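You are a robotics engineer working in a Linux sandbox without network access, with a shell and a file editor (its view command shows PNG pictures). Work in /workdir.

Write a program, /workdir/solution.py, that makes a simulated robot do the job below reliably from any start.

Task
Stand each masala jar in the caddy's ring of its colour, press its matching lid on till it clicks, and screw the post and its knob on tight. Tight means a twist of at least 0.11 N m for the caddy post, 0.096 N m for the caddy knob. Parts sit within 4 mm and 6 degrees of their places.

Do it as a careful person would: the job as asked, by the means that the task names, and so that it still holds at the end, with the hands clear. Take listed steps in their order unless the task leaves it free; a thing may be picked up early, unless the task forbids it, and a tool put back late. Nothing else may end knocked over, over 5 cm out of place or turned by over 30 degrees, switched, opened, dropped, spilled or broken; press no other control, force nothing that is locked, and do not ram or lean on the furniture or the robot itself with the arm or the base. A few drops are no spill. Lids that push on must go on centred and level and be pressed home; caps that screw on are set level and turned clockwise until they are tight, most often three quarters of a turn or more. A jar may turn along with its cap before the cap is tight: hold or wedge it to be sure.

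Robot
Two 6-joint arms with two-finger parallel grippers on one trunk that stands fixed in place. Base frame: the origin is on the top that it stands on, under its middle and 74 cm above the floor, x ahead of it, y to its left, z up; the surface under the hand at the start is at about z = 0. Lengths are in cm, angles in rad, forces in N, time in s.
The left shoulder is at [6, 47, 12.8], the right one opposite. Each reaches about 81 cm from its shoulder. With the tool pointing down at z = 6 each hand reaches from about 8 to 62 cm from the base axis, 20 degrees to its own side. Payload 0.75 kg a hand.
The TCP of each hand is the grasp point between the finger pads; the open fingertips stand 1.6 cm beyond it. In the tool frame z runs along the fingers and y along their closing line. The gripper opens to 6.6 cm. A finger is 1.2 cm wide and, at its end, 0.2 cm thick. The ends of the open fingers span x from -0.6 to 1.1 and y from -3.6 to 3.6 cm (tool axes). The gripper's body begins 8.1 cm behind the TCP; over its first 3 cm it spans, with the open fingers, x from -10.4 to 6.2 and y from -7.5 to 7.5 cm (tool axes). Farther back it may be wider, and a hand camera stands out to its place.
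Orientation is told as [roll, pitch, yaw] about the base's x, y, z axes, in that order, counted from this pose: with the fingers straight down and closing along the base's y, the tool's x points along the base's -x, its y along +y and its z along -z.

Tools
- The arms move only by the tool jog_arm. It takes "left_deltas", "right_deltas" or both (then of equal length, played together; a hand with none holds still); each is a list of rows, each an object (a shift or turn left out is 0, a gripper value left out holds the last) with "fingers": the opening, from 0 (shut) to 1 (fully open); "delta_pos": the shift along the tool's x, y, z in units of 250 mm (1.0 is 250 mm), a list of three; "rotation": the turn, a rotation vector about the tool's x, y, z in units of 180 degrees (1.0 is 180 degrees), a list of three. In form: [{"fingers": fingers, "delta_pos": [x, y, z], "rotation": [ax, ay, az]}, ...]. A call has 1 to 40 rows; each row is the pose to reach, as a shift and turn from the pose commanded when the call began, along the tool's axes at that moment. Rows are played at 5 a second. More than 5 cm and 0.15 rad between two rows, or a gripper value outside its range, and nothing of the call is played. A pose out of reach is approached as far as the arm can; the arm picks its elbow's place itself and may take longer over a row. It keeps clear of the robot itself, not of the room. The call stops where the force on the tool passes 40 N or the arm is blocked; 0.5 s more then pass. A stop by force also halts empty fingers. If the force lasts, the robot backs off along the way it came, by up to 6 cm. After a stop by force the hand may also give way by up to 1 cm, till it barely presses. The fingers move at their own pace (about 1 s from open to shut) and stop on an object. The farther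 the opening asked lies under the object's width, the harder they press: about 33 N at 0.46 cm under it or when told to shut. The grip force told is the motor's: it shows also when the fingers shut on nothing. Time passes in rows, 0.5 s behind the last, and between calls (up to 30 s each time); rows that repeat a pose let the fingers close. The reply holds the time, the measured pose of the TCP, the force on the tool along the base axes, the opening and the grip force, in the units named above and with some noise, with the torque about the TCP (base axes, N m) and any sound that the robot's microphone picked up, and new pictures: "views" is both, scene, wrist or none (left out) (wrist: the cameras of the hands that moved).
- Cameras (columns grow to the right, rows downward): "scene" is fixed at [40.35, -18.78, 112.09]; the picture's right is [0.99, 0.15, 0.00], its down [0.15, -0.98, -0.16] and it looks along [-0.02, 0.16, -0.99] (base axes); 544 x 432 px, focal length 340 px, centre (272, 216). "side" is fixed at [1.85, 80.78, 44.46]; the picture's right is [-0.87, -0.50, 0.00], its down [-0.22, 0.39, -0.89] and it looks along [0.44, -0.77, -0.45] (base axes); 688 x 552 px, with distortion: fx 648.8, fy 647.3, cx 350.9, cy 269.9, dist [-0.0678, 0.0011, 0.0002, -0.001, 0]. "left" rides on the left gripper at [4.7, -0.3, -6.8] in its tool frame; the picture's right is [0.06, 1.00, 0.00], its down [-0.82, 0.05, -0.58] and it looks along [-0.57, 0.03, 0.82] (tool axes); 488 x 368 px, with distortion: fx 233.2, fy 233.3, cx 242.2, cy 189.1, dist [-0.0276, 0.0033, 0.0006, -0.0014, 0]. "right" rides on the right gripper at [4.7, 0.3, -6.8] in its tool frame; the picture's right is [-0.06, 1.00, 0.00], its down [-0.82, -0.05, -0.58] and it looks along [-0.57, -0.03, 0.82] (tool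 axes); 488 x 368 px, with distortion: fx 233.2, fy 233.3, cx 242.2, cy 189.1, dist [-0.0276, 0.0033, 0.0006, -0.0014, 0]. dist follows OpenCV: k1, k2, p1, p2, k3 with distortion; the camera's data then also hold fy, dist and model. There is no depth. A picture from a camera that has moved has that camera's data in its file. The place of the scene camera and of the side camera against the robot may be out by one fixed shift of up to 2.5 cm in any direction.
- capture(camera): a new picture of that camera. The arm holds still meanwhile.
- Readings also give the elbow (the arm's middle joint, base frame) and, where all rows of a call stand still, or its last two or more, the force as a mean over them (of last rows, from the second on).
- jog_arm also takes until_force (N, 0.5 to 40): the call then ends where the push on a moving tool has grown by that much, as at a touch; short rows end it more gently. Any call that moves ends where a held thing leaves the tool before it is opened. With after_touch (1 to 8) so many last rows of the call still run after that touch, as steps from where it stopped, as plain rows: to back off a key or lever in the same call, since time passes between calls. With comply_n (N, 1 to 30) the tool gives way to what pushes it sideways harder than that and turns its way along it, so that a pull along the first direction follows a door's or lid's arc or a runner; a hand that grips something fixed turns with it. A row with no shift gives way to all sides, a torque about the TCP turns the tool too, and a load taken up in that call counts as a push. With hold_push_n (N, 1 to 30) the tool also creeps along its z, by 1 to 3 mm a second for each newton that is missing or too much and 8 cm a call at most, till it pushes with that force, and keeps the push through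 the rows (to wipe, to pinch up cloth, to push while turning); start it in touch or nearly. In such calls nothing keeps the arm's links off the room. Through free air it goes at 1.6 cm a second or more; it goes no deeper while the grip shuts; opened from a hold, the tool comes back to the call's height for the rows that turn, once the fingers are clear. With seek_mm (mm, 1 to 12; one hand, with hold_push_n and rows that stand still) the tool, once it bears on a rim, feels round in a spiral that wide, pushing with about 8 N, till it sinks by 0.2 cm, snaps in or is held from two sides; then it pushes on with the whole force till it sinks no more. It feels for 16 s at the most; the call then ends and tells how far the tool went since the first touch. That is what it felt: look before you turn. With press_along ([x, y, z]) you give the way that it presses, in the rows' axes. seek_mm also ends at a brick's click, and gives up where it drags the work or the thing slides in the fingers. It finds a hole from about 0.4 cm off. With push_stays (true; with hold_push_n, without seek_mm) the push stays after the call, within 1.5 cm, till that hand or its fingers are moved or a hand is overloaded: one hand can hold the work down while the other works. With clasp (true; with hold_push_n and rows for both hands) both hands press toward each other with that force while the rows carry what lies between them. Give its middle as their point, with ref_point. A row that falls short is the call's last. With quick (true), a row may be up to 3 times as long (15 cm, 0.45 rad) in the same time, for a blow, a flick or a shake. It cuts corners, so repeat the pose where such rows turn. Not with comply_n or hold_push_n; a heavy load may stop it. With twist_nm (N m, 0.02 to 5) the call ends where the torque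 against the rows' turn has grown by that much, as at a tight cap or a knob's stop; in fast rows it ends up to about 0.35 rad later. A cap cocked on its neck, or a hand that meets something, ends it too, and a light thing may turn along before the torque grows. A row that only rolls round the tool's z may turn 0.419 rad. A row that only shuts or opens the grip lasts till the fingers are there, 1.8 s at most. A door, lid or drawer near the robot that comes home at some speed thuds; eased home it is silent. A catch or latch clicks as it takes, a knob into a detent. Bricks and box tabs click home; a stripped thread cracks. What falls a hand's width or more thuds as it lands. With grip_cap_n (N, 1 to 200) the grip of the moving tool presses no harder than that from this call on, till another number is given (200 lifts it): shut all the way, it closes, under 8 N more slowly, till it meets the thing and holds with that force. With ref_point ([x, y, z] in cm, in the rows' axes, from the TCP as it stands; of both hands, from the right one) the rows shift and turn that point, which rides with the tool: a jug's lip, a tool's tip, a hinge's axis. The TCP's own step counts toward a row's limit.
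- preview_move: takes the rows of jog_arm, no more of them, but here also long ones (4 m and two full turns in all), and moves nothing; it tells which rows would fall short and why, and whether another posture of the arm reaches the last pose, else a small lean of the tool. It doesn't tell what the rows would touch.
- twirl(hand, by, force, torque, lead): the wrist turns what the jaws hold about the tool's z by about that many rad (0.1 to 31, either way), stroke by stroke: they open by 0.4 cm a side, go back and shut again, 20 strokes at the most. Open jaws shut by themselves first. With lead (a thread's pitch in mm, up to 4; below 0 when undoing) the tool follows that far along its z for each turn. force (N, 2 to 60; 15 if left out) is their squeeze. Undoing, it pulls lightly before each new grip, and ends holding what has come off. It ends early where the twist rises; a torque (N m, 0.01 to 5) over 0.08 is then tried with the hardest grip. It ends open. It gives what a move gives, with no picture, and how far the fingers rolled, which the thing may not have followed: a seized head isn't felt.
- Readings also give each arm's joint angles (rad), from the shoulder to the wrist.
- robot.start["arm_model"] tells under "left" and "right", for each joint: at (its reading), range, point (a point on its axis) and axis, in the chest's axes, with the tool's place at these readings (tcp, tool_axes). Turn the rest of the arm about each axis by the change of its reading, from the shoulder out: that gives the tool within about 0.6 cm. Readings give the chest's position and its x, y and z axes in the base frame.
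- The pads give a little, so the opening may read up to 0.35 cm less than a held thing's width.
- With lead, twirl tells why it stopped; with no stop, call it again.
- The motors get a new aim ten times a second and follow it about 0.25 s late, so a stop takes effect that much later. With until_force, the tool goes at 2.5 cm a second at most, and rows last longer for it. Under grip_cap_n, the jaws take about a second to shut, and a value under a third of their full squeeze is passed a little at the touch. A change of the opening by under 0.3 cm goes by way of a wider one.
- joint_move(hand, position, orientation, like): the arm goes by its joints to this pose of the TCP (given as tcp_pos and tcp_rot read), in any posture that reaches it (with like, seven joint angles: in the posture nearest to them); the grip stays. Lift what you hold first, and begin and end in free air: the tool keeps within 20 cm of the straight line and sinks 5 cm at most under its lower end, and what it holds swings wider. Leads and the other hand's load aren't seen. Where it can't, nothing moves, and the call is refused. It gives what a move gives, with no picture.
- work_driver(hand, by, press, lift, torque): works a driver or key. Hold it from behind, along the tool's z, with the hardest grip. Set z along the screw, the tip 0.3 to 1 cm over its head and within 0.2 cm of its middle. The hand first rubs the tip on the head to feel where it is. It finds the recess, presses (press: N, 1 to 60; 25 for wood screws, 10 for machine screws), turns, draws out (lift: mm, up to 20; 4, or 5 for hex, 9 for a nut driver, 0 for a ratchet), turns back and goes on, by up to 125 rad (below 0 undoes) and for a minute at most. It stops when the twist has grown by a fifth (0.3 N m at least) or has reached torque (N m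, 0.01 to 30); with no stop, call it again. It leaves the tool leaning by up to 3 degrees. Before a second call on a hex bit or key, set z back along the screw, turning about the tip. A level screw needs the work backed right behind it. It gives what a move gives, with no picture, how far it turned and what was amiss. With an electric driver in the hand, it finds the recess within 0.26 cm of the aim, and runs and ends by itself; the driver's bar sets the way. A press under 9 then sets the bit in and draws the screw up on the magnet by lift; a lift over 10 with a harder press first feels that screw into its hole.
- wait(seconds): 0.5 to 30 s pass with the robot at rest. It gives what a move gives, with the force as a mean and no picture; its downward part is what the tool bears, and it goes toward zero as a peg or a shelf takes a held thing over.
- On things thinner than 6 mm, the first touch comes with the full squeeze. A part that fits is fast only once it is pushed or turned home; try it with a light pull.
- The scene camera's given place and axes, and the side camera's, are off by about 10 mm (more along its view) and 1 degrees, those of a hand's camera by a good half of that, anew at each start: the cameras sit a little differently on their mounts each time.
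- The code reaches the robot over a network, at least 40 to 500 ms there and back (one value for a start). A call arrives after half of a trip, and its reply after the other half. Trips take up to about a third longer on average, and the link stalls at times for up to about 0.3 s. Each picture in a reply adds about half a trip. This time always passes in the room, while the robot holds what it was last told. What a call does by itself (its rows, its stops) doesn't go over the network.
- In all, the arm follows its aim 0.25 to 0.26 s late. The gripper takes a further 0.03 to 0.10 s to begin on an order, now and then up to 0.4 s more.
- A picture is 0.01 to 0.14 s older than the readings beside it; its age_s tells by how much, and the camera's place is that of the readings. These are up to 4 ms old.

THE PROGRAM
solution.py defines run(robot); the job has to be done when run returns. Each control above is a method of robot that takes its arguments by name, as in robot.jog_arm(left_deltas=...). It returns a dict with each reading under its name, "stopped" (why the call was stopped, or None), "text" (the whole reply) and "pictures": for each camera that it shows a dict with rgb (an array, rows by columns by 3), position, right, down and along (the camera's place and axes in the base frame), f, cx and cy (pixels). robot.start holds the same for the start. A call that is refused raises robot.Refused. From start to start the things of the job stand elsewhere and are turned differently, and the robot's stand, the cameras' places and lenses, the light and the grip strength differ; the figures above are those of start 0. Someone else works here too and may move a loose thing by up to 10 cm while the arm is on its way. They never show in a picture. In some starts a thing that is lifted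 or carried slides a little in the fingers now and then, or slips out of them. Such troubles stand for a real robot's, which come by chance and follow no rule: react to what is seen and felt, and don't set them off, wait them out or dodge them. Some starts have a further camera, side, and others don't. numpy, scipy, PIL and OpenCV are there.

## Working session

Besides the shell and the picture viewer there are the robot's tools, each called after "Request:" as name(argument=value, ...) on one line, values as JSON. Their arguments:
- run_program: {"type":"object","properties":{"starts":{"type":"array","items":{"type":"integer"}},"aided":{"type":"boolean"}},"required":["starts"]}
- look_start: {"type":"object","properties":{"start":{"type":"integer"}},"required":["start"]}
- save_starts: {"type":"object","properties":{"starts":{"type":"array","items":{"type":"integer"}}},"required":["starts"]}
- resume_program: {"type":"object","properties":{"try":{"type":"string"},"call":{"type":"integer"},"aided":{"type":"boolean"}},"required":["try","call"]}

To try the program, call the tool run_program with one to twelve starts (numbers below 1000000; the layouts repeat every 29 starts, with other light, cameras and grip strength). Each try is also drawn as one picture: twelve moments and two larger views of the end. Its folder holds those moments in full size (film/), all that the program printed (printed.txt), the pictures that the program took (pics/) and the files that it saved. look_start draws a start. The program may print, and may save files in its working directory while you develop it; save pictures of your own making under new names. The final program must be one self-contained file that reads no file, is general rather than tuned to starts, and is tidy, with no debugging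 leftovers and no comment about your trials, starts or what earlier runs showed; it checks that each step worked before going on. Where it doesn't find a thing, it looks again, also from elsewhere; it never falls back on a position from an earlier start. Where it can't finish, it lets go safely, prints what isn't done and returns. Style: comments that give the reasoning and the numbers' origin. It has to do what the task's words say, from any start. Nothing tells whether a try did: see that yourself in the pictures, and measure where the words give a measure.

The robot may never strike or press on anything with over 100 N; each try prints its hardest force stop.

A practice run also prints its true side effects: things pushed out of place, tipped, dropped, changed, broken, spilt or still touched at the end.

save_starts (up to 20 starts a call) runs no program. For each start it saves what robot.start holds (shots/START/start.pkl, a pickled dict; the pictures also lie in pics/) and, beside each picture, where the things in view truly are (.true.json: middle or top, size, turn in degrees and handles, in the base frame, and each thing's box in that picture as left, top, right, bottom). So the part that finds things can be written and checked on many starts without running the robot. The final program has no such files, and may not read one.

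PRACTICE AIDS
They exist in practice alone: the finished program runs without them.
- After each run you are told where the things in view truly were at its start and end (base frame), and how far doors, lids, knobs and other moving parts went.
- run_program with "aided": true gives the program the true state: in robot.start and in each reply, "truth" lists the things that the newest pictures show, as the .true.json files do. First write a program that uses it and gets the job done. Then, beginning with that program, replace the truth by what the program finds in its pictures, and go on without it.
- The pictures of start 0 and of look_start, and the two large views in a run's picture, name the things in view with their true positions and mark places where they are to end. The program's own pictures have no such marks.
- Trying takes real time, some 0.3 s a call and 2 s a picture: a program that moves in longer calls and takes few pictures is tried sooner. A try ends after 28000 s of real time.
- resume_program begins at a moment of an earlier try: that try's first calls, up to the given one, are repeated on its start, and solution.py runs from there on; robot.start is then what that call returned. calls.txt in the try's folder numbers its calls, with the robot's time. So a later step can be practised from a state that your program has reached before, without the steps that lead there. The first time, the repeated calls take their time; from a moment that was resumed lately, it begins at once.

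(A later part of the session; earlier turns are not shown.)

View /workdir/tmp/a.png

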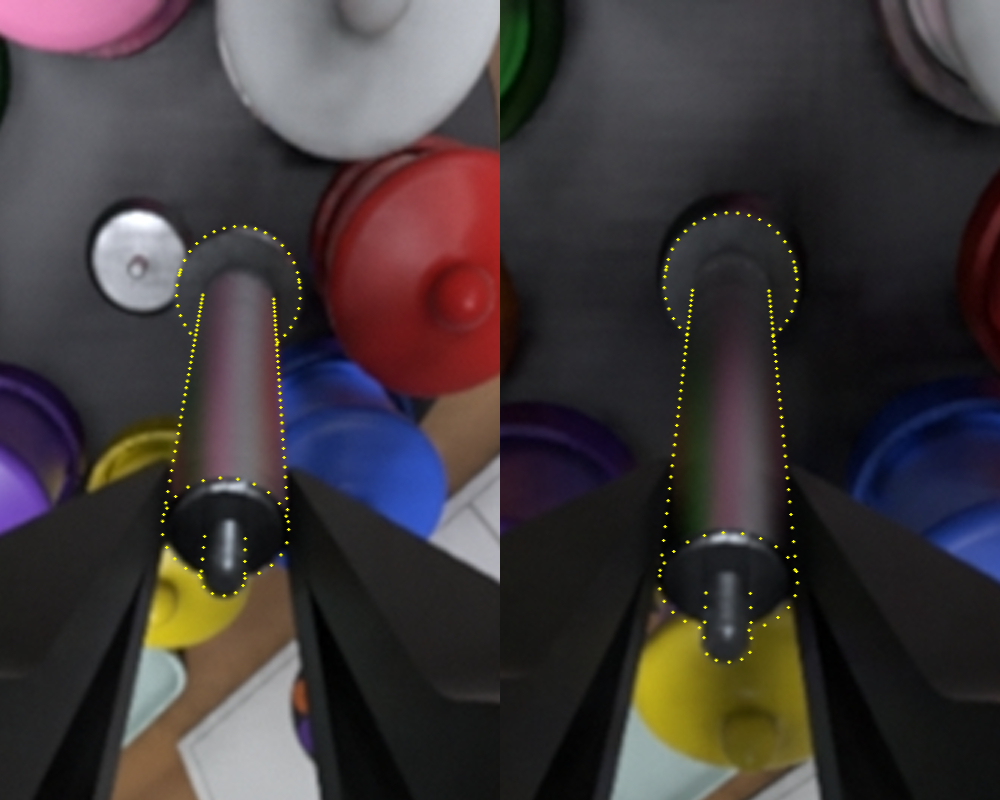

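```bash
cd /workdir; wc -l src/*.py; cat solution.py; cat dev/build.sh; cat src/a_head.py src/b_view.py
```

```text
  101 src/a_head.py
  172 src/b_view.py
  130 src/c_shape.py
  268 src/d_arm.py
   68 src/e_find.py
  131 src/f_bench.py
  477 src/g_job.py
 1347 total
import sys; sys.path.insert(0,'/workdir/dev')
from watch import *
def run(robot):
    rec,job=resume(robot,'021_start8',318)
    for part in job.order():
        for k in range(4):
            if part.seat is None: job.trip(part)
        print(part.name,part.seat is not None,rec.n)
    pickle.dump(job,open('state_%d.pkl'%rec.n,'wb'))
#!/bin/bash
cat /workdir/src/[a-z]_*.py > /workdir/dev/sol.py
"""Assemble the spice caddy: eight jars, their lids, then the post and its knob.

The arms' readings are off by up to 6 degrees, so each arm first calibrates itself and its camera
on the caddy.  Every part is then measured from close by before it is gripped, again in the
fingers, and once more where it was put.  Lengths are in cm, angles in rad, forces in N.
"""
import itertools
import re

import cv2
import numpy as np
from scipy.optimize import least_squares, linear_sum_assignment
from scipy.spatial.transform import Rotation

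UP = np.array([0.0, 0.0, 1.0])
LEVEL = np.eye(3)


class Trouble(Exception):
    """A step did not work; the message says what was seen or felt."""


# ---------------------------------------------------------------- geometry and kinematics

def turn(vector):
    """Rotation matrix (or matrices) of a rotation vector."""
    return Rotation.from_rotvec(vector).as_matrix()


def turn_vector(matrix):
    return Rotation.from_matrix(matrix).as_rotvec()


def about_y(angle):
    c, s = np.cos(angle), np.sin(angle)
    return np.array([[c, 0, s], [0, 1, 0], [-s, 0, c]])


def about_z(angle):
    c, s = np.cos(angle), np.sin(angle)
    return np.array([[c, -s, 0], [s, c, 0], [0, 0, 1]])


def heading(angle):
    return np.array([np.cos(angle), np.sin(angle), 0.0])


def bearing(vector):
    return np.arctan2(vector[1], vector[0])


def wrap(angle):
    return (angle + np.pi) % (2 * np.pi) - np.pi


def apart(a, b):
    """Horizontal distance."""
    return np.hypot(a[..., 0] - b[..., 0], a[..., 1] - b[..., 1])


def tilt(axes):
    """Angle between a thing's own z axis and the vertical."""
    return np.arccos(np.clip(axes[2, 2], -1, 1))


FINGERS_DOWN = np.diag([-1.0, 1.0, -1.0])


def tool_axes(yaw, lean=0.0):
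    """Fingers down, then leant by `lean` so that they point toward the heading `yaw`."""
    return about_z(yaw) @ about_y(-lean) @ FINGERS_DOWN


# Links of robot.start["arm_model"]; the upper arm is cranked forward by CRANK.
SHOULDER = {"left": np.array([6.0, 47.0, 12.8]), "right": np.array([6.0, -47.0, 12.8])}
UPPER_ARM, FOREARM, HAND, CRANK = 30.59, 30.0, 19.97, 0.1958
JOINT_LOW = np.array([-3.054, -1.815, CRANK + 0.04, -3.054, -1.83, -3.054])   # the elbow stays bent
JOINT_HIGH = np.array([3.054, 1.222, 3.107, 3.054, 2.199, 3.054])


def forward(side, q):
    """TCP position and tool axes at the joint angles q."""
    axes = about_z(q[0])
    elbow = SHOULDER[side] + axes @ about_y(q[1] + CRANK)[:, 2] * UPPER_ARM
    axes = axes @ about_y(q[1] + q[2])
    wrist = elbow + axes[:, 2] * FOREARM
    axes = axes @ about_z(q[3]) @ about_y(q[4]) @ about_z(q[5])
    return wrist + axes[:, 2] * HAND, axes


def inverse(side, tcp, axes):
    """Joint angles, elbow up.  Beyond reach the elbow comes out straight."""
    wrist = tcp - axes[:, 2] * HAND - SHOULDER[side]
    bend = np.arccos(np.clip((wrist @ wrist - UPPER_ARM ** 2 - FOREARM ** 2)
                             / (2 * UPPER_ARM * FOREARM), -1, 1))
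    rise = (np.arctan2(np.hypot(wrist[0], wrist[1]), wrist[2])
            - np.arctan2(FOREARM * np.sin(bend), UPPER_ARM + FOREARM * np.cos(bend)))
    rest = (about_z(bearing(wrist)) @ about_y(rise + bend)).T @ axes
    return np.array([bearing(wrist), rise - CRANK, bend + CRANK, np.arctan2(rest[1, 2], rest[0, 2]),
                     np.arccos(np.clip(rest[2, 2], -1, 1)), np.arctan2(rest[2, 1], -rest[2, 0])])


# ---------------------------------------------------------------- pictures

# Three edges of a finger's silhouette as the hand camera sees them, each from its first to its
# second point: tool x, y beyond half the opening, tool z.  Triangulated from several openings.
FINGER_EDGES = np.array([[[1.31, 1.33, -0.98], [0.82, 0.135, 1.59]],
                         [[0.62, -0.01, 1.62], [-0.10, -0.01, 1.64]],
                         [[-0.35, 0.04, 1.17], [-2.65, 0.68, -5.05]]])


def finger_outline(opening):
    """Points along both fingers' silhouettes, and tangents, in the tool frame."""
    points, tangents = [], []
    for mirror in (-1, 1):
        for (first, last), count in zip(FINGER_EDGES + [0, opening / 2, 0], (14, 6, 20)):
            points.append(np.linspace(first, last, count) * [1, mirror, 1])
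            tangents.append(np.tile((last - first) * [1, mirror, 1] * mirror, (count, 1)))
    return np.vstack(points), np.vstack(tangents)


class View:
    """A picture with the place and axes of its camera."""

    def __init__(self, picture):
        self.rgb = np.ascontiguousarray(picture["rgb"])
        self.eye = np.array(picture["position"], float)
        self.axes = Rotation.from_matrix(np.array(
            [picture["right"], picture["down"], picture["along"]], float).T).as_matrix()
        self.focal = np.array([picture["f"], picture.get("fy", picture["f"])])
        self.middle = np.array([picture["cx"], picture["cy"]]) - 0.5   # pixel centres are whole
        self.lens = np.array(picture.get("dist", np.zeros(5)), float)
        lab = cv2.cvtColor(self.rgb.astype(np.float32) / 255, cv2.COLOR_RGB2Lab)
        self.lab = lab * np.float32([1.0, 1.5, 1.5])   # colour counts more than shading
        self.clear = np.zeros(self.rgb.shape[:2], np.float32)
        self.clear[4:-4, 4:-4] = 1

    def pixels(self, local):
        """Where points given in the camera's own frame show in the picture."""
        depth = np.maximum(local[..., 2], 1e-3)
        x, y = np.clip(local[..., 0] / depth, -3, 3), np.clip(local[..., 1] / depth, -3, 3)
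        r2 = np.minimum(x * x + y * y, 4)
        k1, k2, p1, p2, _ = self.lens
        gain = 1 + r2 * (k1 + r2 * k2)
        return np.stack([x * gain + 2 * p1 * x * y + p2 * (r2 + 2 * x * x),
                         y * gain + 2 * p2 * x * y + p1 * (r2 + 2 * y * y)], -1) * self.focal + self.middle

    def project(self, points):
        return self.pixels((points - self.eye) @ self.axes)

    def normals(self, points, tangents):
        """Pixels of outline points and the outline's unit normals there."""
        at = self.project(points)
        along = self.project(points + 0.01 * tangents) - at
        along /= np.linalg.norm(along, axis=-1, keepdims=True) + 1e-12
        return at, np.stack([along[..., 1], -along[..., 0]], -1)

    def mask_fingers(self, tcp, axes, opening):
        """Leave out the fingers and all that lies outward of them, with a margin of 4 px."""
        for mirror in (-1, 1):
            edges = (FINGER_EDGES + [0, opening / 2, 0]) * [1, mirror, 1]
            corners = self.project(tcp + edges.reshape(-1, 3) @ axes.T)
            far = 600 * np.array([mirror, 0])
            foot = 3 * corners[-1] - 2 * corners[-2]
            tip = [corners[2, 0], corners[1, 1] - 2]
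            polygon = np.int32([corners[0] + far, *corners[:2], tip, *corners[2:], foot, foot + far])
            cv2.fillPoly(self.clear, [polygon], 0)
            cv2.polylines(self.clear, [polygon], True, 0, 7)


def sample(image, at):
    """Bilinear samples of an image at an array of pixels; zero outside it."""
    flat = at.reshape(-1, 2).astype(np.float32)
    padded = np.zeros((len(flat) // 1024 + 1, 1024, 2), np.float32)   # remap takes no long rows
    padded.reshape(-1, 2)[:len(flat)] = flat
    values = cv2.remap(image, padded, None, cv2.INTER_LINEAR)
    return values.reshape((-1,) + image.shape[2:])[:len(flat)].reshape(at.shape[:-1] + image.shape[2:])


def seen_colour(views, points):
    """Median RGB at some points of the room."""
    pixels = []
    for view in views:
        at = view.project(points)
        pixels.append(sample(view.rgb, at)[sample(view.clear, at) > 0.5])
    return np.median(np.vstack(pixels), 0) if sum(map(len, pixels)) else np.ones(3)


def find_edges(view, at, normals, window, least=2.5):
    """The strongest edge near each pixel, sought along its normal: pixels and which were found."""
    steps = np.arange(-window - 1, window + 1.01, 0.5)
    across = at[:, None] + normals[:, None] * steps[:, None]
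    profile = sample(view.lab, across)
    slope = np.linalg.norm(profile[:, 2:] - profile[:, :-2], axis=2)
    steps = steps[1:-1]
    peak = (slope[:, 1:-1] >= slope[:, :-2]) & (slope[:, 1:-1] > slope[:, 2:])
    peak &= sample(view.clear, across[:, 2:-2]) > 0.5
    merit = peak * np.sqrt(slope[:, 1:-1]) * np.exp(-0.5 * (steps[1:-1] / (0.8 * window)) ** 2)
    rows, best = np.arange(len(at)), merit.argmax(1) + 1
    before, top, after = slope[rows, best - 1], slope[rows, best], slope[rows, best + 1]
    shift = steps[best] + 0.25 * (before - after) / np.minimum(before - 2 * top + after, -1e-6)
    found = (merit.max(1) > 0) & (top > least)
    return at + normals * np.where(found, shift, 0)[:, None], found


def climb(score, spread, rounds=7, tries=500):
    """Maximise score(rows of parameters) by random search that narrows on the best so far."""
    generator = np.random.default_rng(0)
    best, spread = np.zeros(len(spread)), np.array(spread, float)
    for _ in range(rounds):
        rows = best + generator.normal(size=(tries, len(spread))) * spread
        rows[0] = best
        scores = score(rows)
        best, spread = rows[scores.argmax()], spread * 0.6
    return best, scores.max()


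class Fit:
    """A model's pose as found in pictures, with the edge pixels that bear it out."""

    def __init__(self, place, axes):
        self.place, self.axes = np.array(place, float), axes
        self.matches = []    # per view: model points, their edge pixels, normals
        self.support = 0.0   # share of the visible outline that lies on an edge
        self.count = 0
        self.spread = np.full(6, np.inf)


def fit_outline(views, outline, place, axes, slack, windows=(5, 4, 3, 2, 2), hidden=None):
    """Move a model till its outline lies on the pictures' edges.

    outline(eye) gives points and tangents in the model's frame.  slack holds the standard
    deviations of the first guess: three shifts and three turns, along the base axes.
    """
    slack = np.maximum(np.array(slack, float), 1e-5)
    change = np.zeros(6)
    fit = Fit(place, axes)
    for window in windows:
        fit.matches, visible = [], 0
        for view in views:
            points, tangents = outline(fit.axes.T @ (view.eye - fit.place))
            world = fit.place + points @ fit.axes.T
            at, normals = view.normals(world, tangents @ fit.axes.T)
            shown = sample(view.clear, at) > 0.5
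            if hidden is not None:
                shown &= ~hidden(view.eye, world)
            edge, found = find_edges(view, at, normals, window)
            found &= shown
            visible += shown.sum()
            fit.matches.append((points[found], edge[found], normals[found]))

        def misses(x):
            moved = turn(x[3:]) @ axes
            return np.concatenate([((view.project(place + x[:3] + points @ moved.T) - edge) * normals).sum(1)
                                   for view, (points, edge, normals) in zip(views, fit.matches)])

        miss = misses(change)
        slopes = np.array([(misses(change + step) - miss) / 1e-4 for step in np.eye(6) * 1e-4]).T
        step, scale = np.zeros(6), max(0.5, window / 4)
        for _ in range(6):   # reweighted least squares, so that false edges count little
            weight = 1 / (scale ** 2 + (miss + slopes @ step) ** 2)
            stiffness = slopes.T @ (slopes * weight[:, None]) + np.diag(slack ** -2)
            step = -np.linalg.solve(stiffness, slopes.T @ (weight * miss) + change / slack ** 2)
        change += step
        fit.place, fit.axes = place + change[:3], turn(change[3:]) @ axes
    close = np.abs(misses(change)) < 0.8
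    ends = np.cumsum([len(points) for points, _, _ in fit.matches])
    fit.matches = [tuple(part[keep] for part in match)
                   for match, keep in zip(fit.matches, np.split(close, ends[:-1]))]
    fit.count, fit.support = close.sum(), close.sum() / max(visible, 1)
    fit.spread = np.sqrt(np.diag(np.linalg.inv(stiffness)))
    return fit
```

```bash
cd /workdir; cat src/c_shape.py src/d_arm.py
```

```text
# ---------------------------------------------------------------- the parts' shapes

class Shape:
    """A round part, given by its profile: (radius, height) from the foot up.

    It is pinched `pinch` above its foot, where the shut fingers read `width`.
    """

    def __init__(self, name, profile, pinch=None, width=None, creases=()):
        self.name, self.pinch, self.width, self.creases = name, pinch, width, creases
        self.r, self.z = np.array(profile, float).T
        self.radius, self.height = self.r.max(), self.z.max()
        self.tiers = [(r, z) for r, z in profile if not ((self.r >= r) & (self.z > z)).any()]
        # Outward normal of the underside, of each band between two circles, and of the top.
        normals = np.vstack([[0, -1], np.c_[np.diff(self.z), -np.diff(self.r)], [0, 1]])
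        self.normals = normals / np.linalg.norm(normals, axis=1, keepdims=True)

    def blocks(self, eye, points, margin=0.0):
        """Which points the part hides from the eye; all in the part's own frame."""
        rays = eye - points
        rays /= np.linalg.norm(rays, axis=1, keepdims=True)
        span = self.radius + self.height / 2
        middle = np.maximum((([0, 0, self.height / 2] - points) * rays).sum(1), span + 0.2)
        walk = points[:, None] + rays[:, None] * (middle[:, None] + np.linspace(-span, span, 60))[..., None]
        radius = np.interp(walk[..., 2], self.z, self.r + margin, left=0, right=0)
        return (np.hypot(walk[..., 0], walk[..., 1]) < radius).any(1)

    def outline(self, eye, spacing=0.3):
        """Points and tangents of the silhouette and the visible creases, seen from the eye."""
        distance, toward = max(np.hypot(eye[0], eye[1]), 1e-6), bearing(eye)
        points, tangents = [], []
        for i, (r, z) in enumerate(zip(self.r, self.z)):
            angle = np.linspace(0, 2 * np.pi, int(2 * np.pi * r / spacing) + 6, endpoint=False)
            below, above = (n_r * (distance * np.cos(angle - toward) - r) + n_z * (eye[2] - z) > 0
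                            for n_r, n_z in self.normals[i:i + 2])
            (r0, z0), (r1, z1) = self.normals[i:i + 2]
            if r0 * z1 > z0 * r1:   # only a convex corner can be seen in silhouette
                angle = angle[below | above if i in self.creases else below != above]
                points.append(np.c_[r * np.cos(angle), r * np.sin(angle), np.full(len(angle), z)])
                tangents.append(np.c_[-np.sin(angle), np.cos(angle), np.zeros(len(angle))])
            grazing = (r - z1 / r1 * (eye[2] - z)) / distance if i + 1 < len(self.r) and r1 > 0.01 else 2
            if abs(grazing) < 1:
                for angle in toward + np.array([-1, 1]) * np.arccos(grazing):
                    first, last = (self.r[k] * heading(angle) + self.z[k] * UP for k in (i, i + 1))
                    count = int(np.linalg.norm(last - first) / spacing) + 1
                    points.append(first + (np.arange(count)[:, None] + 0.5) / count * (last - first))
                    tangents.append(np.tile(last - first, (count, 1)))
        points, tangents = np.vstack(points), np.vstack(tangents)
        seen = ~self.blocks(eye, points, -0.04)
        return points[seen], tangents[seen]


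# Profiles fitted to close pictures from several sides.
JAR = Shape("jar", [(2.53, 0), (2.87, 6.2), (2.8, 6.4)], 4.9, 5.43)
LID = Shape("lid", [(3.2, 0), (3.2, 0.52), (2.7, 0.98), (0.72, 1.4), (0.75, 2.0), (0.62, 2.4),
                    (0.33, 2.87), (0.1, 3.0)], 2.0, 1.38)
POST = Shape("post", [(1.55, 0), (1.55, 0.42), (0.88, 0.7), (0.88, 10.38), (0.28, 10.4), (0.28, 11.4)],
             6.8, 1.66, creases=(3,))
KNOB = Shape("knob", [(1.22, 0), (1.22, 1.3), (1.84, 1.45), (1.85, 2.65), (1.55, 3.0)], 2.0, 3.55)
# The caddy is a round plate with eight rings and, in its middle, a hub that bears the post's stud.
PLATE = Shape("plate", [(12.5, 0), (12.5, 1.0)])
RING = Shape("ring", [(3.26, 0), (3.26, 1.8)], creases=(1,))
HUB = Shape("hub", [(1.95, 0), (1.62, 0.73), (0.28, 0.75), (0.28, 2.0)], creases=(1,))

# The rings follow each other counter-clockwise in this order; the numbers are OpenCV hues.
HUES = {"blue": 112, "red": 0, "white": None, "pink": 168,
        "green": 60, "orange": 13, "purple": 135, "yellow": 26}
COLOURS = list(HUES)
RINGS = 9.09 * np.array([heading(i * np.pi / 4) for i in range(8)])
RING_TOP = PLATE.height + RING.height


def circles(centres, radius, count):
    """Points and tangents of level circles."""
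    spokes = np.array([heading(a) for a in np.linspace(0, 2 * np.pi, count, endpoint=False)])
    return ((centres[:, None] + radius * spokes).reshape(-1, 3),
            np.tile(np.cross(UP, spokes), (len(centres), 1)))


RING_OUTLINE = circles(RINGS + RING_TOP * UP, RING.radius, 48)


def colour_maps(view):
    """For each colour, how well every pixel matches it, from 0 to 1."""
    hue, saturation, value = cv2.split(cv2.cvtColor(view.rgb, cv2.COLOR_RGB2HSV).astype(np.float32))
    maps = {}
    for colour, own in HUES.items():
        if own is None:
            match = np.clip((50 - saturation) / 20, 0, 1) * np.clip((value - 80) / 30, 0, 1)
        else:
            match = np.exp(-0.5 * (((hue - own + 90) % 180 - 90) / 5) ** 2) * (value > 30)
            match *= np.clip((saturation - (60 if colour in ("pink", "green", "purple") else 130)) / 40, 0, 1)
        maps[colour] = (match * view.clear).astype(np.float32)
    return maps


def ring_score(view, maps, places, axes, tops=(RING_TOP,) * 8):
    """How well the rings' colours show where each of many poses of the caddy would put them.

    tops are the heights of the rings, or of the jars or lids that fill them.
    """
    total = 0
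    for colour, ring, top in zip(COLOURS, RINGS, tops):
        points = circles((ring + top * UP)[None], 2.7, 10)[0]
        world = places[:, None] + points @ np.swapaxes(axes, -1, -2)
        total = total + sample(maps[colour], view.project(world)).mean(1) * (0.3 if colour == "white" else 1)
    return total


def search_caddy(view, near, within, tops=(RING_TOP,) * 8):
    """The caddy's place and axes by its ring colours alone, and the score (up to 7.3)."""
    maps = colour_maps(view)
    grid = np.mgrid[-within:within + 0.1:1.5, -within:within + 0.1:1.5, 0:1].reshape(3, -1).T + near
    best = (-1, None, None)
    for yaw in np.radians(np.arange(0, 360, 9)):
        scores = ring_score(view, maps, grid, about_z(yaw), tops)
        if scores.max() > best[0]:
            best = (scores.max(), grid[scores.argmax()], about_z(yaw))
    return best


def match_rings(view, place, axes):
    """The empty caddy's pose, free in all six ways, in the picture of an uncalibrated camera."""
    maps = {colour: cv2.GaussianBlur(m, (0, 0), 2) for colour, m in colour_maps(view).items()}
    x, _ = climb(lambda x: ring_score(view, maps, place + x[:, :3], turn(x[:, 3:]) @ axes),
                 [2, 2, 1, 0.05, 0.05, 0.1])
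    return fit_outline([view], lambda eye: RING_OUTLINE, place + x[:3], turn(x[3:]) @ axes,
                       [2, 2, 2, 0.1, 0.1, 0.1], (10, 8, 8, 6, 6, 4, 4, 3, 2, 2))


# ---------------------------------------------------------------- one arm and its camera

OPEN = 6.6   # the gripper's full opening
EASY_REACH = 60.15   # shoulder to wrist with the elbow still bent by a quarter of a radian


class Arm:
    """An arm, driven in true poses: its readings corrected by the calibrated joint offsets."""

    def __init__(self, robot, side):
        self.robot, self.side, self.shoulder = robot, side, SHOULDER[side]
        self.offsets = np.zeros(6)
        self.reply = robot.start
        self.aim = tcp, axes = self.reading()   # the pose last commanded, in the readings' terms
        self.picture = robot.start["pictures"][side]
        first = View(self.picture)
        self.given_mount = self.mount = (axes.T @ (first.eye - tcp), axes.T @ first.axes)
        self.parked = False
        self.white = None   # what white looks like to its camera
        self.load = None    # the part in its fingers,
        self.foot = self.load_axes = None   # and that part's foot and axes in the tool frame
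        self.clicked = False   # whether a click was heard since it took that part
        self.caddy = None   # place and axes of the caddy as this arm measures them

    def reading(self):
        return (np.array(self.reply[self.side + "_tcp_pos"]),
                Rotation.from_euler("xyz", self.reply[self.side + "_tcp_rot"]).as_matrix() @ FINGERS_DOWN)

    def to_true(self, tcp, axes):
        return forward(self.side, inverse(self.side, tcp, axes) + self.offsets)

    def to_read(self, tcp, axes):
        """The pose to command, kept inside the joints' ranges: a row that fell short would leave
        the robot's commanded pose, from which all rows count, unknown."""
        joints = inverse(self.side, tcp, axes) - self.offsets
        return forward(self.side, np.clip(joints, JOINT_LOW + 0.04, JOINT_HIGH - 0.04))

    @property
    def pose(self):
        return self.to_true(*self.reading())

    @property
    def opening(self):
        return self.reply[self.side + "_width"]

    @property
    def push(self):
        """How hard the hand presses down, within about 3 N of friction."""
        return self.reply[self.side + "_force"][2]

    @property
    def twist(self):
        """How hard the hand turns clockwise, with up to 0.04 N m of its roll joint's friction."""
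        return -np.dot(self.reply[self.side + "_ft_torque"], self.reading()[1][:, 2])

    def load_points(self):
        """The rim of the held part's foot in the tool frame, as balls without radius.  A long
        part gets room to slide down."""
        if not self.load:
            return np.zeros((0, 4))
        shape = self.load.shape
        rim = circles(min(shape.pinch + 2.5 - shape.height, 0) * UP[None], shape.radius, 8)[0]
        return np.c_[self.foot + rim @ self.load_axes.T, np.zeros(8)]

    def mount_view(self, view):
        """Give a view of this arm's camera the place that the calibration says it had."""
        view.tcp, view.tool = forward(self.side, view.joints + self.offsets)
        view.eye, view.axes = view.tcp + view.tool @ self.mount[0], view.tool @ self.mount[1]

    def view(self):
        """The hand camera's picture in the last reply."""
        self.picture = self.reply["pictures"][self.side]
        view = View(self.picture)
        view.joints = inverse(self.side, *self.reading())
        self.mount_view(view)
        view.mask_fingers(view.tcp, view.tool, self.opening)
        return view

    def own_view(self):
        """The last picture with its camera given in the tool frame, and the fingers as they are now."""
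        view = View(self.picture)
        view.eye, view.axes = self.mount
        view.mask_fingers(np.zeros(3), LEVEL, self.opening)
        return view

    def match_fingers(self, views):
        """Edges of the open fingers in the mean of some views, where the room blurs away."""
        view = View({**self.picture, "rgb": np.mean([v.rgb for v in views], 0).astype(np.uint8)})
        view.eye, view.axes = self.given_mount
        points, tangents = finger_outline(self.opening)
        inward = view.normals(points, tangents)[1]
        light = cv2.GaussianBlur(np.minimum(view.lab[..., 0], 30), (0, 0), 1.5)

        def darker_inside(shifts):
            at = view.project(points + shifts[:, None])
            return sum((sample(light, at - gap * inward) - sample(light, at + gap * inward)).mean(1)
                       for gap in (2, 5, 10, 18))

        shift, _ = climb(darker_inside, [0.8, 0.8, 0.8], rounds=9, tries=1500)
        return view, fit_outline([view], lambda eye: (points, tangents), shift, LEVEL,
                                 [1, 1, 1, 0.02, 0.02, 0.02])

    def adjust(self, views, matches, fingers=None):
        """Fit the joint offsets, the camera's mount and the caddy's pose to all edges at once."""
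        place, axes = self.caddy
        # What to expect: offsets mostly in the wrist, the mount within 0.6 cm and 0.6 degrees.
        slack = np.r_[np.radians([0.5, 1, 1, 3, 3, 3]), [0.5] * 3, [0.01] * 3, 3, 3, 0.1, 0.2]

        def misses(x):
            self.offsets = x[:6]
            self.mount = (self.given_mount[0] + x[6:9], turn(x[9:12]) @ self.given_mount[1])
            self.caddy = (place * [1, 1, 0] + x[12:15], about_z(x[15]) @ axes)
            parts = []
            for view, (points, edge, normals) in zip(views, matches):
                self.mount_view(view)
                parts.append(((view.project(self.caddy[0] + points @ self.caddy[1].T) - edge) * normals).sum(1))
            if fingers:
                view, (points, edge, normals) = fingers[0], fingers[1].matches[0]
                view.eye, view.axes = self.mount
                parts.append(3 * ((view.project(points) - edge) * normals).sum(1))
            return np.concatenate(parts + [2 * x / slack])

        best = least_squares(misses, np.zeros(16), x_scale=slack).x
        return np.sqrt(np.mean(misses(best)[:-16] ** 2))

    def steps(self, path, step):
        """One pose for each row along a path, within the rows' limits of shift and turn."""
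        last, last_axes = self.aim
        poses = []
        for tcp, axes in path:
            way, swing = np.linalg.norm(tcp - last), turn_vector(last_axes.T @ axes)
            count = int(max(way / step, np.linalg.norm(swing) / 0.148)) + 1
            poses += [(last + share * (tcp - last), last_axes @ turn(share * swing))
                      for share in np.arange(1, count + 1) / count]
            last, last_axes = tcp, axes
        return poses

    def move(self, *path, fingers=None, step=4.9, rest=0, look=False, **options):
        """Go through true poses, then stand still for `rest` rows; the view there if `look`.

        A stop that the caller has not asked for is trouble.
        """
        poses = self.steps([self.to_read(*pose) for pose in path] or [self.aim], step)
        poses += poses[-1:] * max(rest, 2 * look)   # a picture needs the arm at rest
        grip = {} if fingers is None else {"fingers": float(np.clip(fingers / OPEN, 0, 1))}
        for first in range(0, len(poses), 40):
            (start, start_axes), batch = self.aim, poses[first:first + 40]
            rows = [{"delta_pos": (start_axes.T @ (tcp - start) / 25).tolist(),
                     "rotation": (turn_vector(start_axes.T @ axes) / np.pi).tolist(), **grip}
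                    for tcp, axes in batch]
            if look and first + 40 >= len(poses):
                options["views"] = "wrist"
            self.reply = self.robot.jog_arm(**{self.side + "_deltas": rows}, **options)
            self.clicked |= bool(re.search("heard.*(snap|click)", self.reply["text"]))
            short = "out of reach" in self.reply["text"] or np.linalg.norm(self.reading()[0] - batch[-1][0]) > 5
            self.aim = self.reading() if self.reply["stopped"] or short else batch[-1]
            if short and not self.reply["stopped"]:
                raise Trouble(f"the {self.side} arm fell short of its aim")
            if self.reply["stopped"] and "twist_nm" not in options:
                raise Trouble(f"the {self.side} arm stopped: {self.reply['stopped']}")
        return self.view() if look else None

    def arc(self, first, last, bow=0.0):
        """Poses from one to another by the joints' straight way, the height changing evenly;
        half way they are drawn toward the shoulder by `bow`."""
        ends = [inverse(self.side, *first), inverse(self.side, *last)]

        def pose(share):
            q = ends[0] + share * (ends[1] - ends[0])
            tcp, axes = forward(self.side, q)
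            tcp[2] = min(tcp[2], first[0][2] + share * (last[0][2] - first[0][2]))
            return tcp - bow * np.sin(np.pi * share) * heading(q[0]), axes

        shares = np.linspace(0, 1, 11)
        poses = [pose(share) for share in shares]
        rows = np.cumsum([0] + [max(np.linalg.norm(b[0] - a[0]) / 4.4,
                                    np.linalg.norm(turn_vector(a[1].T @ b[1])) / 0.135, 1e-6)
                                for a, b in zip(poses, poses[1:])])
        return [pose(share) for share in np.interp(np.linspace(0, rows[-1], int(rows[-1]) + 2), rows, shares)[1:]]

    def swing(self, tcp, axes, **options):
        """Go to a pose along an arc; for moves above everything on the table."""
        return self.move(*self.arc(self.to_true(*self.aim), (tcp, axes)), **options)

    def shift(self, by, **options):
        """Move the commanded pose along the base axes."""
        tcp, axes = self.to_true(*self.aim)
        return self.move((tcp + by, axes), **options)

    def at(self, point):
        """Where a point of the tool frame is now."""
        tcp, axes = self.pose
        return tcp + axes @ point

    def steer(self, point, goal, axes, **options):
        """The soft joints rest some millimetres off their aim: add what `point` of the tool frame
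        is missing to `goal`, and what the tool is missing to `axes`.  Up to 3 mm too low are left
        alone, as friction that changes sides would make the arm hunt."""
        aim, aim_axes = self.to_true(*self.aim)
        miss, swing = goal - self.at(point), turn_vector(axes @ self.pose[1].T)
        if np.linalg.norm(swing) > 0.015:   # less than that is lost in the wrist's friction
            axes = turn(0.8 * swing) @ aim_axes
        else:
            axes = aim_axes
        miss = [0.9 * miss[0], 0.9 * miss[1], miss[2] - np.clip(miss[2], 0, 0.3)]
        return self.move((aim + aim_axes @ point + miss - axes @ point, axes), step=2, **options)

    def centre(self, point, goal, axes, within, tries=4):
        """Steer sideways only, till the point is over the goal; returns how far off it stays."""
        height = self.at(point)[2]
        for _ in range(tries):
            if apart(self.at(point), goal) > within:
                self.steer(point, np.r_[goal[:2], max(height, self.at(point)[2])], axes)
        return apart(self.at(point), goal)

    def roll(self, point, axes, angle, sink=0.0, **options):
        """Turn the tool clockwise about the vertical through a point of its frame; returns the
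        angle that it got.  What the aim is set off from `axes`, to make up for sag, stays put."""
        aim, aim_axes = self.to_true(*self.aim)
        pivot, sag, roll = aim + aim_axes @ point, aim_axes @ axes.T, inverse(self.side, *self.reading())[5]

        def pose(share):
            turned = sag @ about_z(-share * angle) @ axes
            return pivot - share * sink * UP - turned @ point, turned

        self.move(*map(pose, np.linspace(0, 1, int(abs(angle) / 0.145) + 2)[1:]), **options)
        share = 1.0
        if self.reply["stopped"]:   # a stop makes the measured pose the aim, so the sag is made up anew
            share = (inverse(self.side, *self.reading())[5] - roll) / angle
            self.move(pose(share))
        return share * angle

    def stretch(self, tcp, axes):
        """How far a pose lies beyond easy reach (below 0: within it), measured outward."""
        wrist = tcp - axes[:, 2] * HAND - self.shoulder
        return np.hypot(wrist[0], wrist[1]) - np.sqrt(max(EASY_REACH ** 2 - wrist[2] ** 2, 0))

    def within_reach(self, tcp, axes):
        """The pose, drawn toward the shoulder as far as it has to be."""
        outward = heading(bearing(tcp - axes[:, 2] * HAND - self.shoulder))
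        return tcp - max(self.stretch(tcp, axes), 0) * outward, axes

    def calibrate(self, place, axes):
        """Look at the empty caddy with the wrist turned and leant several ways, and adjust."""
        self.caddy = (place, axes)
        yaw, distance = bearing(place - self.shoulder), apart(place, self.shoulder)
        views, matches = [], []
        # Distance short of the caddy, shift to the left, height, turn and lean of the tool.
        for back, aside, height, twist, lean in [(9, -4, 17.5, 1, 0), (10, 0, 18, 0, 0), (9, 4, 17.5, -1, 0),
                                                 (16, 0, 17, 0, 0.5), (20, 0, 27, 0, 0.2)]:
            tcp = (self.shoulder * [1, 1, 0] + np.clip(distance - back, 36, 51) * heading(yaw)
                   + aside * heading(yaw + np.pi / 2) + height * UP)
            view = self.swing(tcp, tool_axes(yaw + twist, lean), look=True)
            fit = match_rings(view, *self.caddy)
            if fit.support > 0.6 and fit.count > 120:
                views.append(view)
                matches.append(fit.matches[0])
                self.adjust(views, matches)
        if len(views) < 4:
            raise Trouble(f"the {self.side} camera did not find the caddy's rings")
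        fingers = self.match_fingers(views)
        error = self.adjust(views, matches, fingers)
        if fingers[1].support < 0.7 or error > 0.8:
            raise Trouble(f"the {self.side} arm's calibration does not fit its pictures")
        self.white = seen_colour(views, self.caddy[0] + circles(
            (RINGS[COLOURS.index("white")] + RING_TOP * UP)[None], 2.0, 24)[0] @ self.caddy[1].T)
```

```bash
cd /workdir; cat src/e_find.py src/f_bench.py
```

```text
# ---------------------------------------------------------------- finding the parts

def edge_field(view):
    """Each pixel's edge direction as a doubled angle: near length 1 on a clear edge, 0 if plain."""
    smooth = cv2.GaussianBlur(view.lab, (0, 0), 0.7)
    gx, gy = (cv2.Sobel(smooth, cv2.CV_32F, *order) / 8 for order in ((1, 0), (0, 1)))
    xx, yy, xy = (cv2.GaussianBlur((a * b).sum(2), (0, 0), 0.8) for a, b in ((gx, gx), (gy, gy), (gx, gy)))
    grain = 1.2   # Lab units per pixel; the wood's grain and the sensor's noise stay below it
    return np.dstack([(xx - yy) / (xx + yy + grain ** 2), 2 * xy / (xx + yy + grain ** 2), view.clear])


def outline_match(view, field, shape, places):
    """For a part standing at each place: its outline's summed match with the edges, and the
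    visible share, both as fractions of the whole outline."""
    match, share = np.zeros((2, len(places)), np.float32)
    away = view.eye - places
    band = np.round(np.hypot(away[:, 0], away[:, 1]) / 2)   # one outline serves 2 cm of distance
    shown = sample(view.clear, view.project(places + shape.height / 2 * UP)) > 0.5
    shown &= (np.linalg.norm(away, axis=1) < 58) & (-away @ view.axes[:, 2] > 4)
    for ring in np.unique(band[shown]):
        chosen = shown & (band == ring)
        points, tangents = shape.outline(np.array([2 * ring + 0.1, 0, away[0, 2]]), 0.55)
        tangents /= np.linalg.norm(tangents, axis=1, keepdims=True)
        facing = turn(np.arctan2(away[chosen, 1], away[chosen, 0])[:, None] * UP)
        to_camera = (np.swapaxes(facing, 1, 2) @ view.axes).astype(np.float32)
        local = np.float32(points) @ to_camera - np.float32(away[chosen] @ view.axes)[:, None]
        along = np.float32(tangents) @ to_camera
        dx, dy = (along[..., i] * local[..., 2] - along[..., 2] * local[..., i] for i in (0, 1))
        cos, sin, clear = np.moveaxis(sample(field, view.pixels(local)), -1, 0)
        agreement = (cos * (dy * dy - dx * dx) - sin * 2 * dx * dy) / (dx * dx + dy * dy + 1e-9)
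        match[chosen], share[chosen] = (agreement * clear).mean(1), clear.mean(1)
    return match, share


def scan(views, shapes, low, high):
    """Parts that stand on the table between two corners: (score, shape, place), best first.

    All views vote on one grid.  Where two finds overlap, the better one stays.
    """
    pitch = min(view.eye[2] for view in views) / 90   # about 2.5 px
    grid = np.moveaxis(np.mgrid[low[0]:high[0]:pitch, low[1]:high[1]:pitch, 0.2:1], 0, -1)[:, :, 0]
    fields, finds = [edge_field(view) for view in views], []
    for shape in shapes:
        votes, weight = 0, 0.25   # a place seen only in part, or once, counts for less
        for view, field in zip(views, fields):
            match, share = (m.reshape(grid.shape[:2]) for m in outline_match(view, field, shape, grid.reshape(-1, 3)))
            votes, weight = votes + cv2.dilate(match, np.ones((3, 3))), weight + share
        score = cv2.GaussianBlur(votes / weight, (0, 0), 0.8)
        peaks = (score >= cv2.dilate(score, np.ones((9, 9)))) & (score > 0.2)
        finds += [(value, shape, place) for value, place in zip(score[peaks], grid[peaks])]
    kept = []
    for value, shape, place in sorted(finds, key=lambda find: -find[0]):
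        if all(apart(place, other) > 0.9 * (shape.radius + rival.radius) for _, rival, other in kept):
            kept.append((value, shape, place))
    return kept


def colour_misses(views, white, shape, place, axes=LEVEL):
    """How far a part's colour is from each of the eight, on a wheel of hue with white in its middle."""
    inside = np.vstack([circles(z * UP[None], 0.7 * np.interp(z, shape.z, shape.r), 12)[0]
                        for z in np.linspace(0.1, 0.9, 7) * shape.height])
    rgb = seen_colour(views, place + inside @ axes.T) / white
    hue, saturation, _ = cv2.cvtColor(np.float32(rgb / rgb.max())[None, None], cv2.COLOR_RGB2HSV)[0, 0]
    wheel = [0 if own is None else (0.8 if colour == "pink" else 1) * np.exp(2j * np.radians(own))
             for colour, own in HUES.items()]
    return np.abs(min(saturation / 0.47, 1) * np.exp(1j * np.radians(hue)) - np.array(wheel))


# ---------------------------------------------------------------- the bench, and room to move

class Part:
    """One of the 18 parts: where its foot was last seen, and its seat in the caddy's frame."""

    def __init__(self, shape, colour=None):
        self.shape, self.colour = shape, colour
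        self.name = f"{colour} {shape.name}" if colour else shape.name
        self.place, self.axes = None, LEVEL
        self.seat = None   # measured once it is mounted


def hand_points(opening):
    """Corners of the fingers and of the gripper's body in the tool frame, each with a radius."""
    points = []
    for mirror in (-1, 1):
        # A finger widens and thickens from its tip up: x from, x to, thickness, z.
        for x0, x1, thickness, z in [(-0.3, 0.8, 0.14, 1.62), (-0.6, 1.1, 0.75, 0.3), (-1.1, 1.35, 1.35, -1),
                                     (-2, 2, 2.4, -3.3), (-2.7, 2.7, 3, -5.5)]:
            points += [(x, mirror * (opening / 2 + thickness), z, 0) for x in (x0, x1)]
        # The rail, the camera on the +x side and the block on the -x side.
        points += [(x, mirror * y, z, 0.7) for x, y, z in [
            (3, 7.5, -8.1), (-3, 7.5, -8.1), (0, 7.5, -11), (3, 4, -8.1), (-3, 4, -8.1), (3, 1, -8.1),
            (6.2, 1.2, -6.2), (-7, 2.5, -10), (-10.4, 2.5, -9.5), (-12, 2.5, -14)]]
    return np.array(points + [(0, 0, -HAND, 5)])


class Bench:
    """What stands round the arms."""

    def __init__(self, middle):
        self.middle = middle   # the caddy starts in the table's middle, with the card behind it
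        self.caddy = middle
        self.parts = ([Part(shape, colour) for shape in (JAR, LID) for colour in COLOURS]
                      + [Part(POST), Part(KNOB)])

    def part(self, shape, colour=None):
        return next(part for part in self.parts if part.shape is shape and part.colour == colour)

    def furniture_room(self, points):
        """Distance to the walls at the table's right and back edges, and to the instruction card,
        which leans back by 35 degrees."""
        x, y, z = np.moveaxis(points - self.middle, -1, 0)
        card = np.maximum.reduce([np.abs(y) - 22, 0.82 * (13 - x) + 0.57 * z, z - 25])
        return np.minimum.reduce([62.5 + y, 34 - x, card])

    def is_table(self, place):
        """Whether a loose part could stand there."""
        return (self.furniture_room(place) > 0 and place[1] < self.middle[1] + 63 and apart(place, self.caddy) > PLATE.radius + 1
                and apart(place, UP) > 6 and all(apart(place, s) > 11 for s in SHOULDER.values()))

    def room(self, points, radii, skip, doubt=0.0):
        """Least distance of balls (along the last axis) from everything but the part `skip`.

        Round things count as upright cylinders, loose ones `doubt` wider than they are.
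        """
        posts = [(0, 0, 2.5, 200), (0, 0, 5.5, 6), (*self.caddy[:2], PLATE.radius + doubt, RING_TOP)]
        posts += [(*s[:2], r, top) for s in SHOULDER.values() for r, top in [(10.5, 2.5), (6, 18)]]
        posts += [(*part.place[:2], r + doubt, part.place[2] + z) for part in self.parts
                  if part is not skip and part.place is not None for r, z in part.shape.tiers]
        posts = np.array(posts)
        gaps = np.maximum(apart(points[..., None, :], posts) - posts[:, 2], points[..., 2:] - posts[:, 3])
        return (np.minimum(gaps.min(-1), self.furniture_room(points)) - radii).min(-1)

    def elbow_room(self, arm, poses):
        """For each pose, the room round the elbow, whose housing stands out 7.3 cm.  It swings
        back toward the wall when the hand comes near its shoulder."""
        joints = [inverse(arm.side, *pose) for pose in poses]
        return self.furniture_room(np.array(
            [arm.shoulder + about_z(q[0]) @ about_y(q[1] + CRANK)[:, 2] * UPPER_ARM for q in joints])) - 7.3

    def arm_room(self, arm, poses, opening, skip, doubt=0.0, load=np.zeros((0, 4))):
        """For each pose, the room round the hand, what it carries and the elbow."""
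        balls = np.vstack([hand_points(opening), load])
        points = np.array([tcp + balls[:, :3] @ axes.T for tcp, axes in poses])
        return np.minimum(self.room(points, balls[:, 3], skip, doubt), self.elbow_room(arm, poses))

    def free_spot(self, part):
        """Where both arms reach and a part can wait: the bare strip in front of the caddy."""
        spots = np.mgrid[11:26, -10:11, 0:1].reshape(3, -1).T + self.middle * [0, 1, 0]
        room = self.room(spots[:, None] + UP, part.shape.radius, part)
        farther = np.max([apart(spots, shoulder) for shoulder in SHOULDER.values()], 0)
        return spots[np.argmax(np.minimum(room, 4) + 0.15 * np.minimum(room, 9) - 0.15 * farther)]


# ---------------------------------------------------------------- how to hold a part

LEANS = np.array([-0.45, -0.3, -0.15, 0, 0.07, 0.15, 0.25, 0.35, 0.45, 0.55])


def pinch_point(shape):
    """The tool frame's point that goes to a part's axis: the middle of the pads' tips, or the
    wrist's own axis for a part that is to be screwed."""
    return np.array([0.0 if shape in (POST, KNOB) else 0.25, 0, 1.2])


def grip_pose(shape, place, axes):
    return place + shape.pinch * UP - axes @ pinch_point(shape), axes


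def look_pose(shape, place, axes):
    """From where a part is measured before it is gripped: just above it, and 6 cm back."""
    return grip_pose(shape, place + (shape.height - shape.pinch + 1.4) * UP - 6 * axes[:, 2], axes)


def gape(shape):
    """The opening with which the fingers go round a part."""
    return min(shape.width + 1.8, OPEN)


def grips(bench, arm, part, place, rise):
    """For each of LEANS, the cost of the best yaw to hold the part at a place, and that yaw.

    The tool leans about the closing line only, so that both pads meet the part at one height.
    The hand must be able to rise straight up from there by `rise`.
    """
    yaws = bearing(place - arm.shoulder) + np.radians(np.arange(-140, 141, 10))
    costs = np.full((len(LEANS), len(yaws)), np.inf)
    for i, lean in enumerate(LEANS):
        for j, yaw in enumerate(yaws):
            tcp, axes = grip_pose(part.shape, place, tool_axes(yaw, lean))
            poses = [(tcp, axes), (tcp + rise * UP, axes)]
            stretch, q = arm.stretch(*poses[1]), np.array([inverse(arm.side, *pose) for pose in poses])
            if stretch < 0 and ((q > JOINT_LOW + 0.12) & (q < JOINT_HIGH - 0.12)).all():
                room = min(bench.arm_room(arm, poses, gape(part.shape), part).min(),
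                           bench.arm_room(arm, [look_pose(part.shape, place, axes)], OPEN, part)[0])
                costs[i, j] = (4 * lean ** 2 + 0.12 * q[0, 5] ** 2 + 0.15 * max(stretch + 2, 0) ** 2
                               + 2 * max(1.5 - room, 0) ** 2 + 20 * max(0.4 - room, 0))
    return costs.min(1), yaws[costs.argmin(1)]
```

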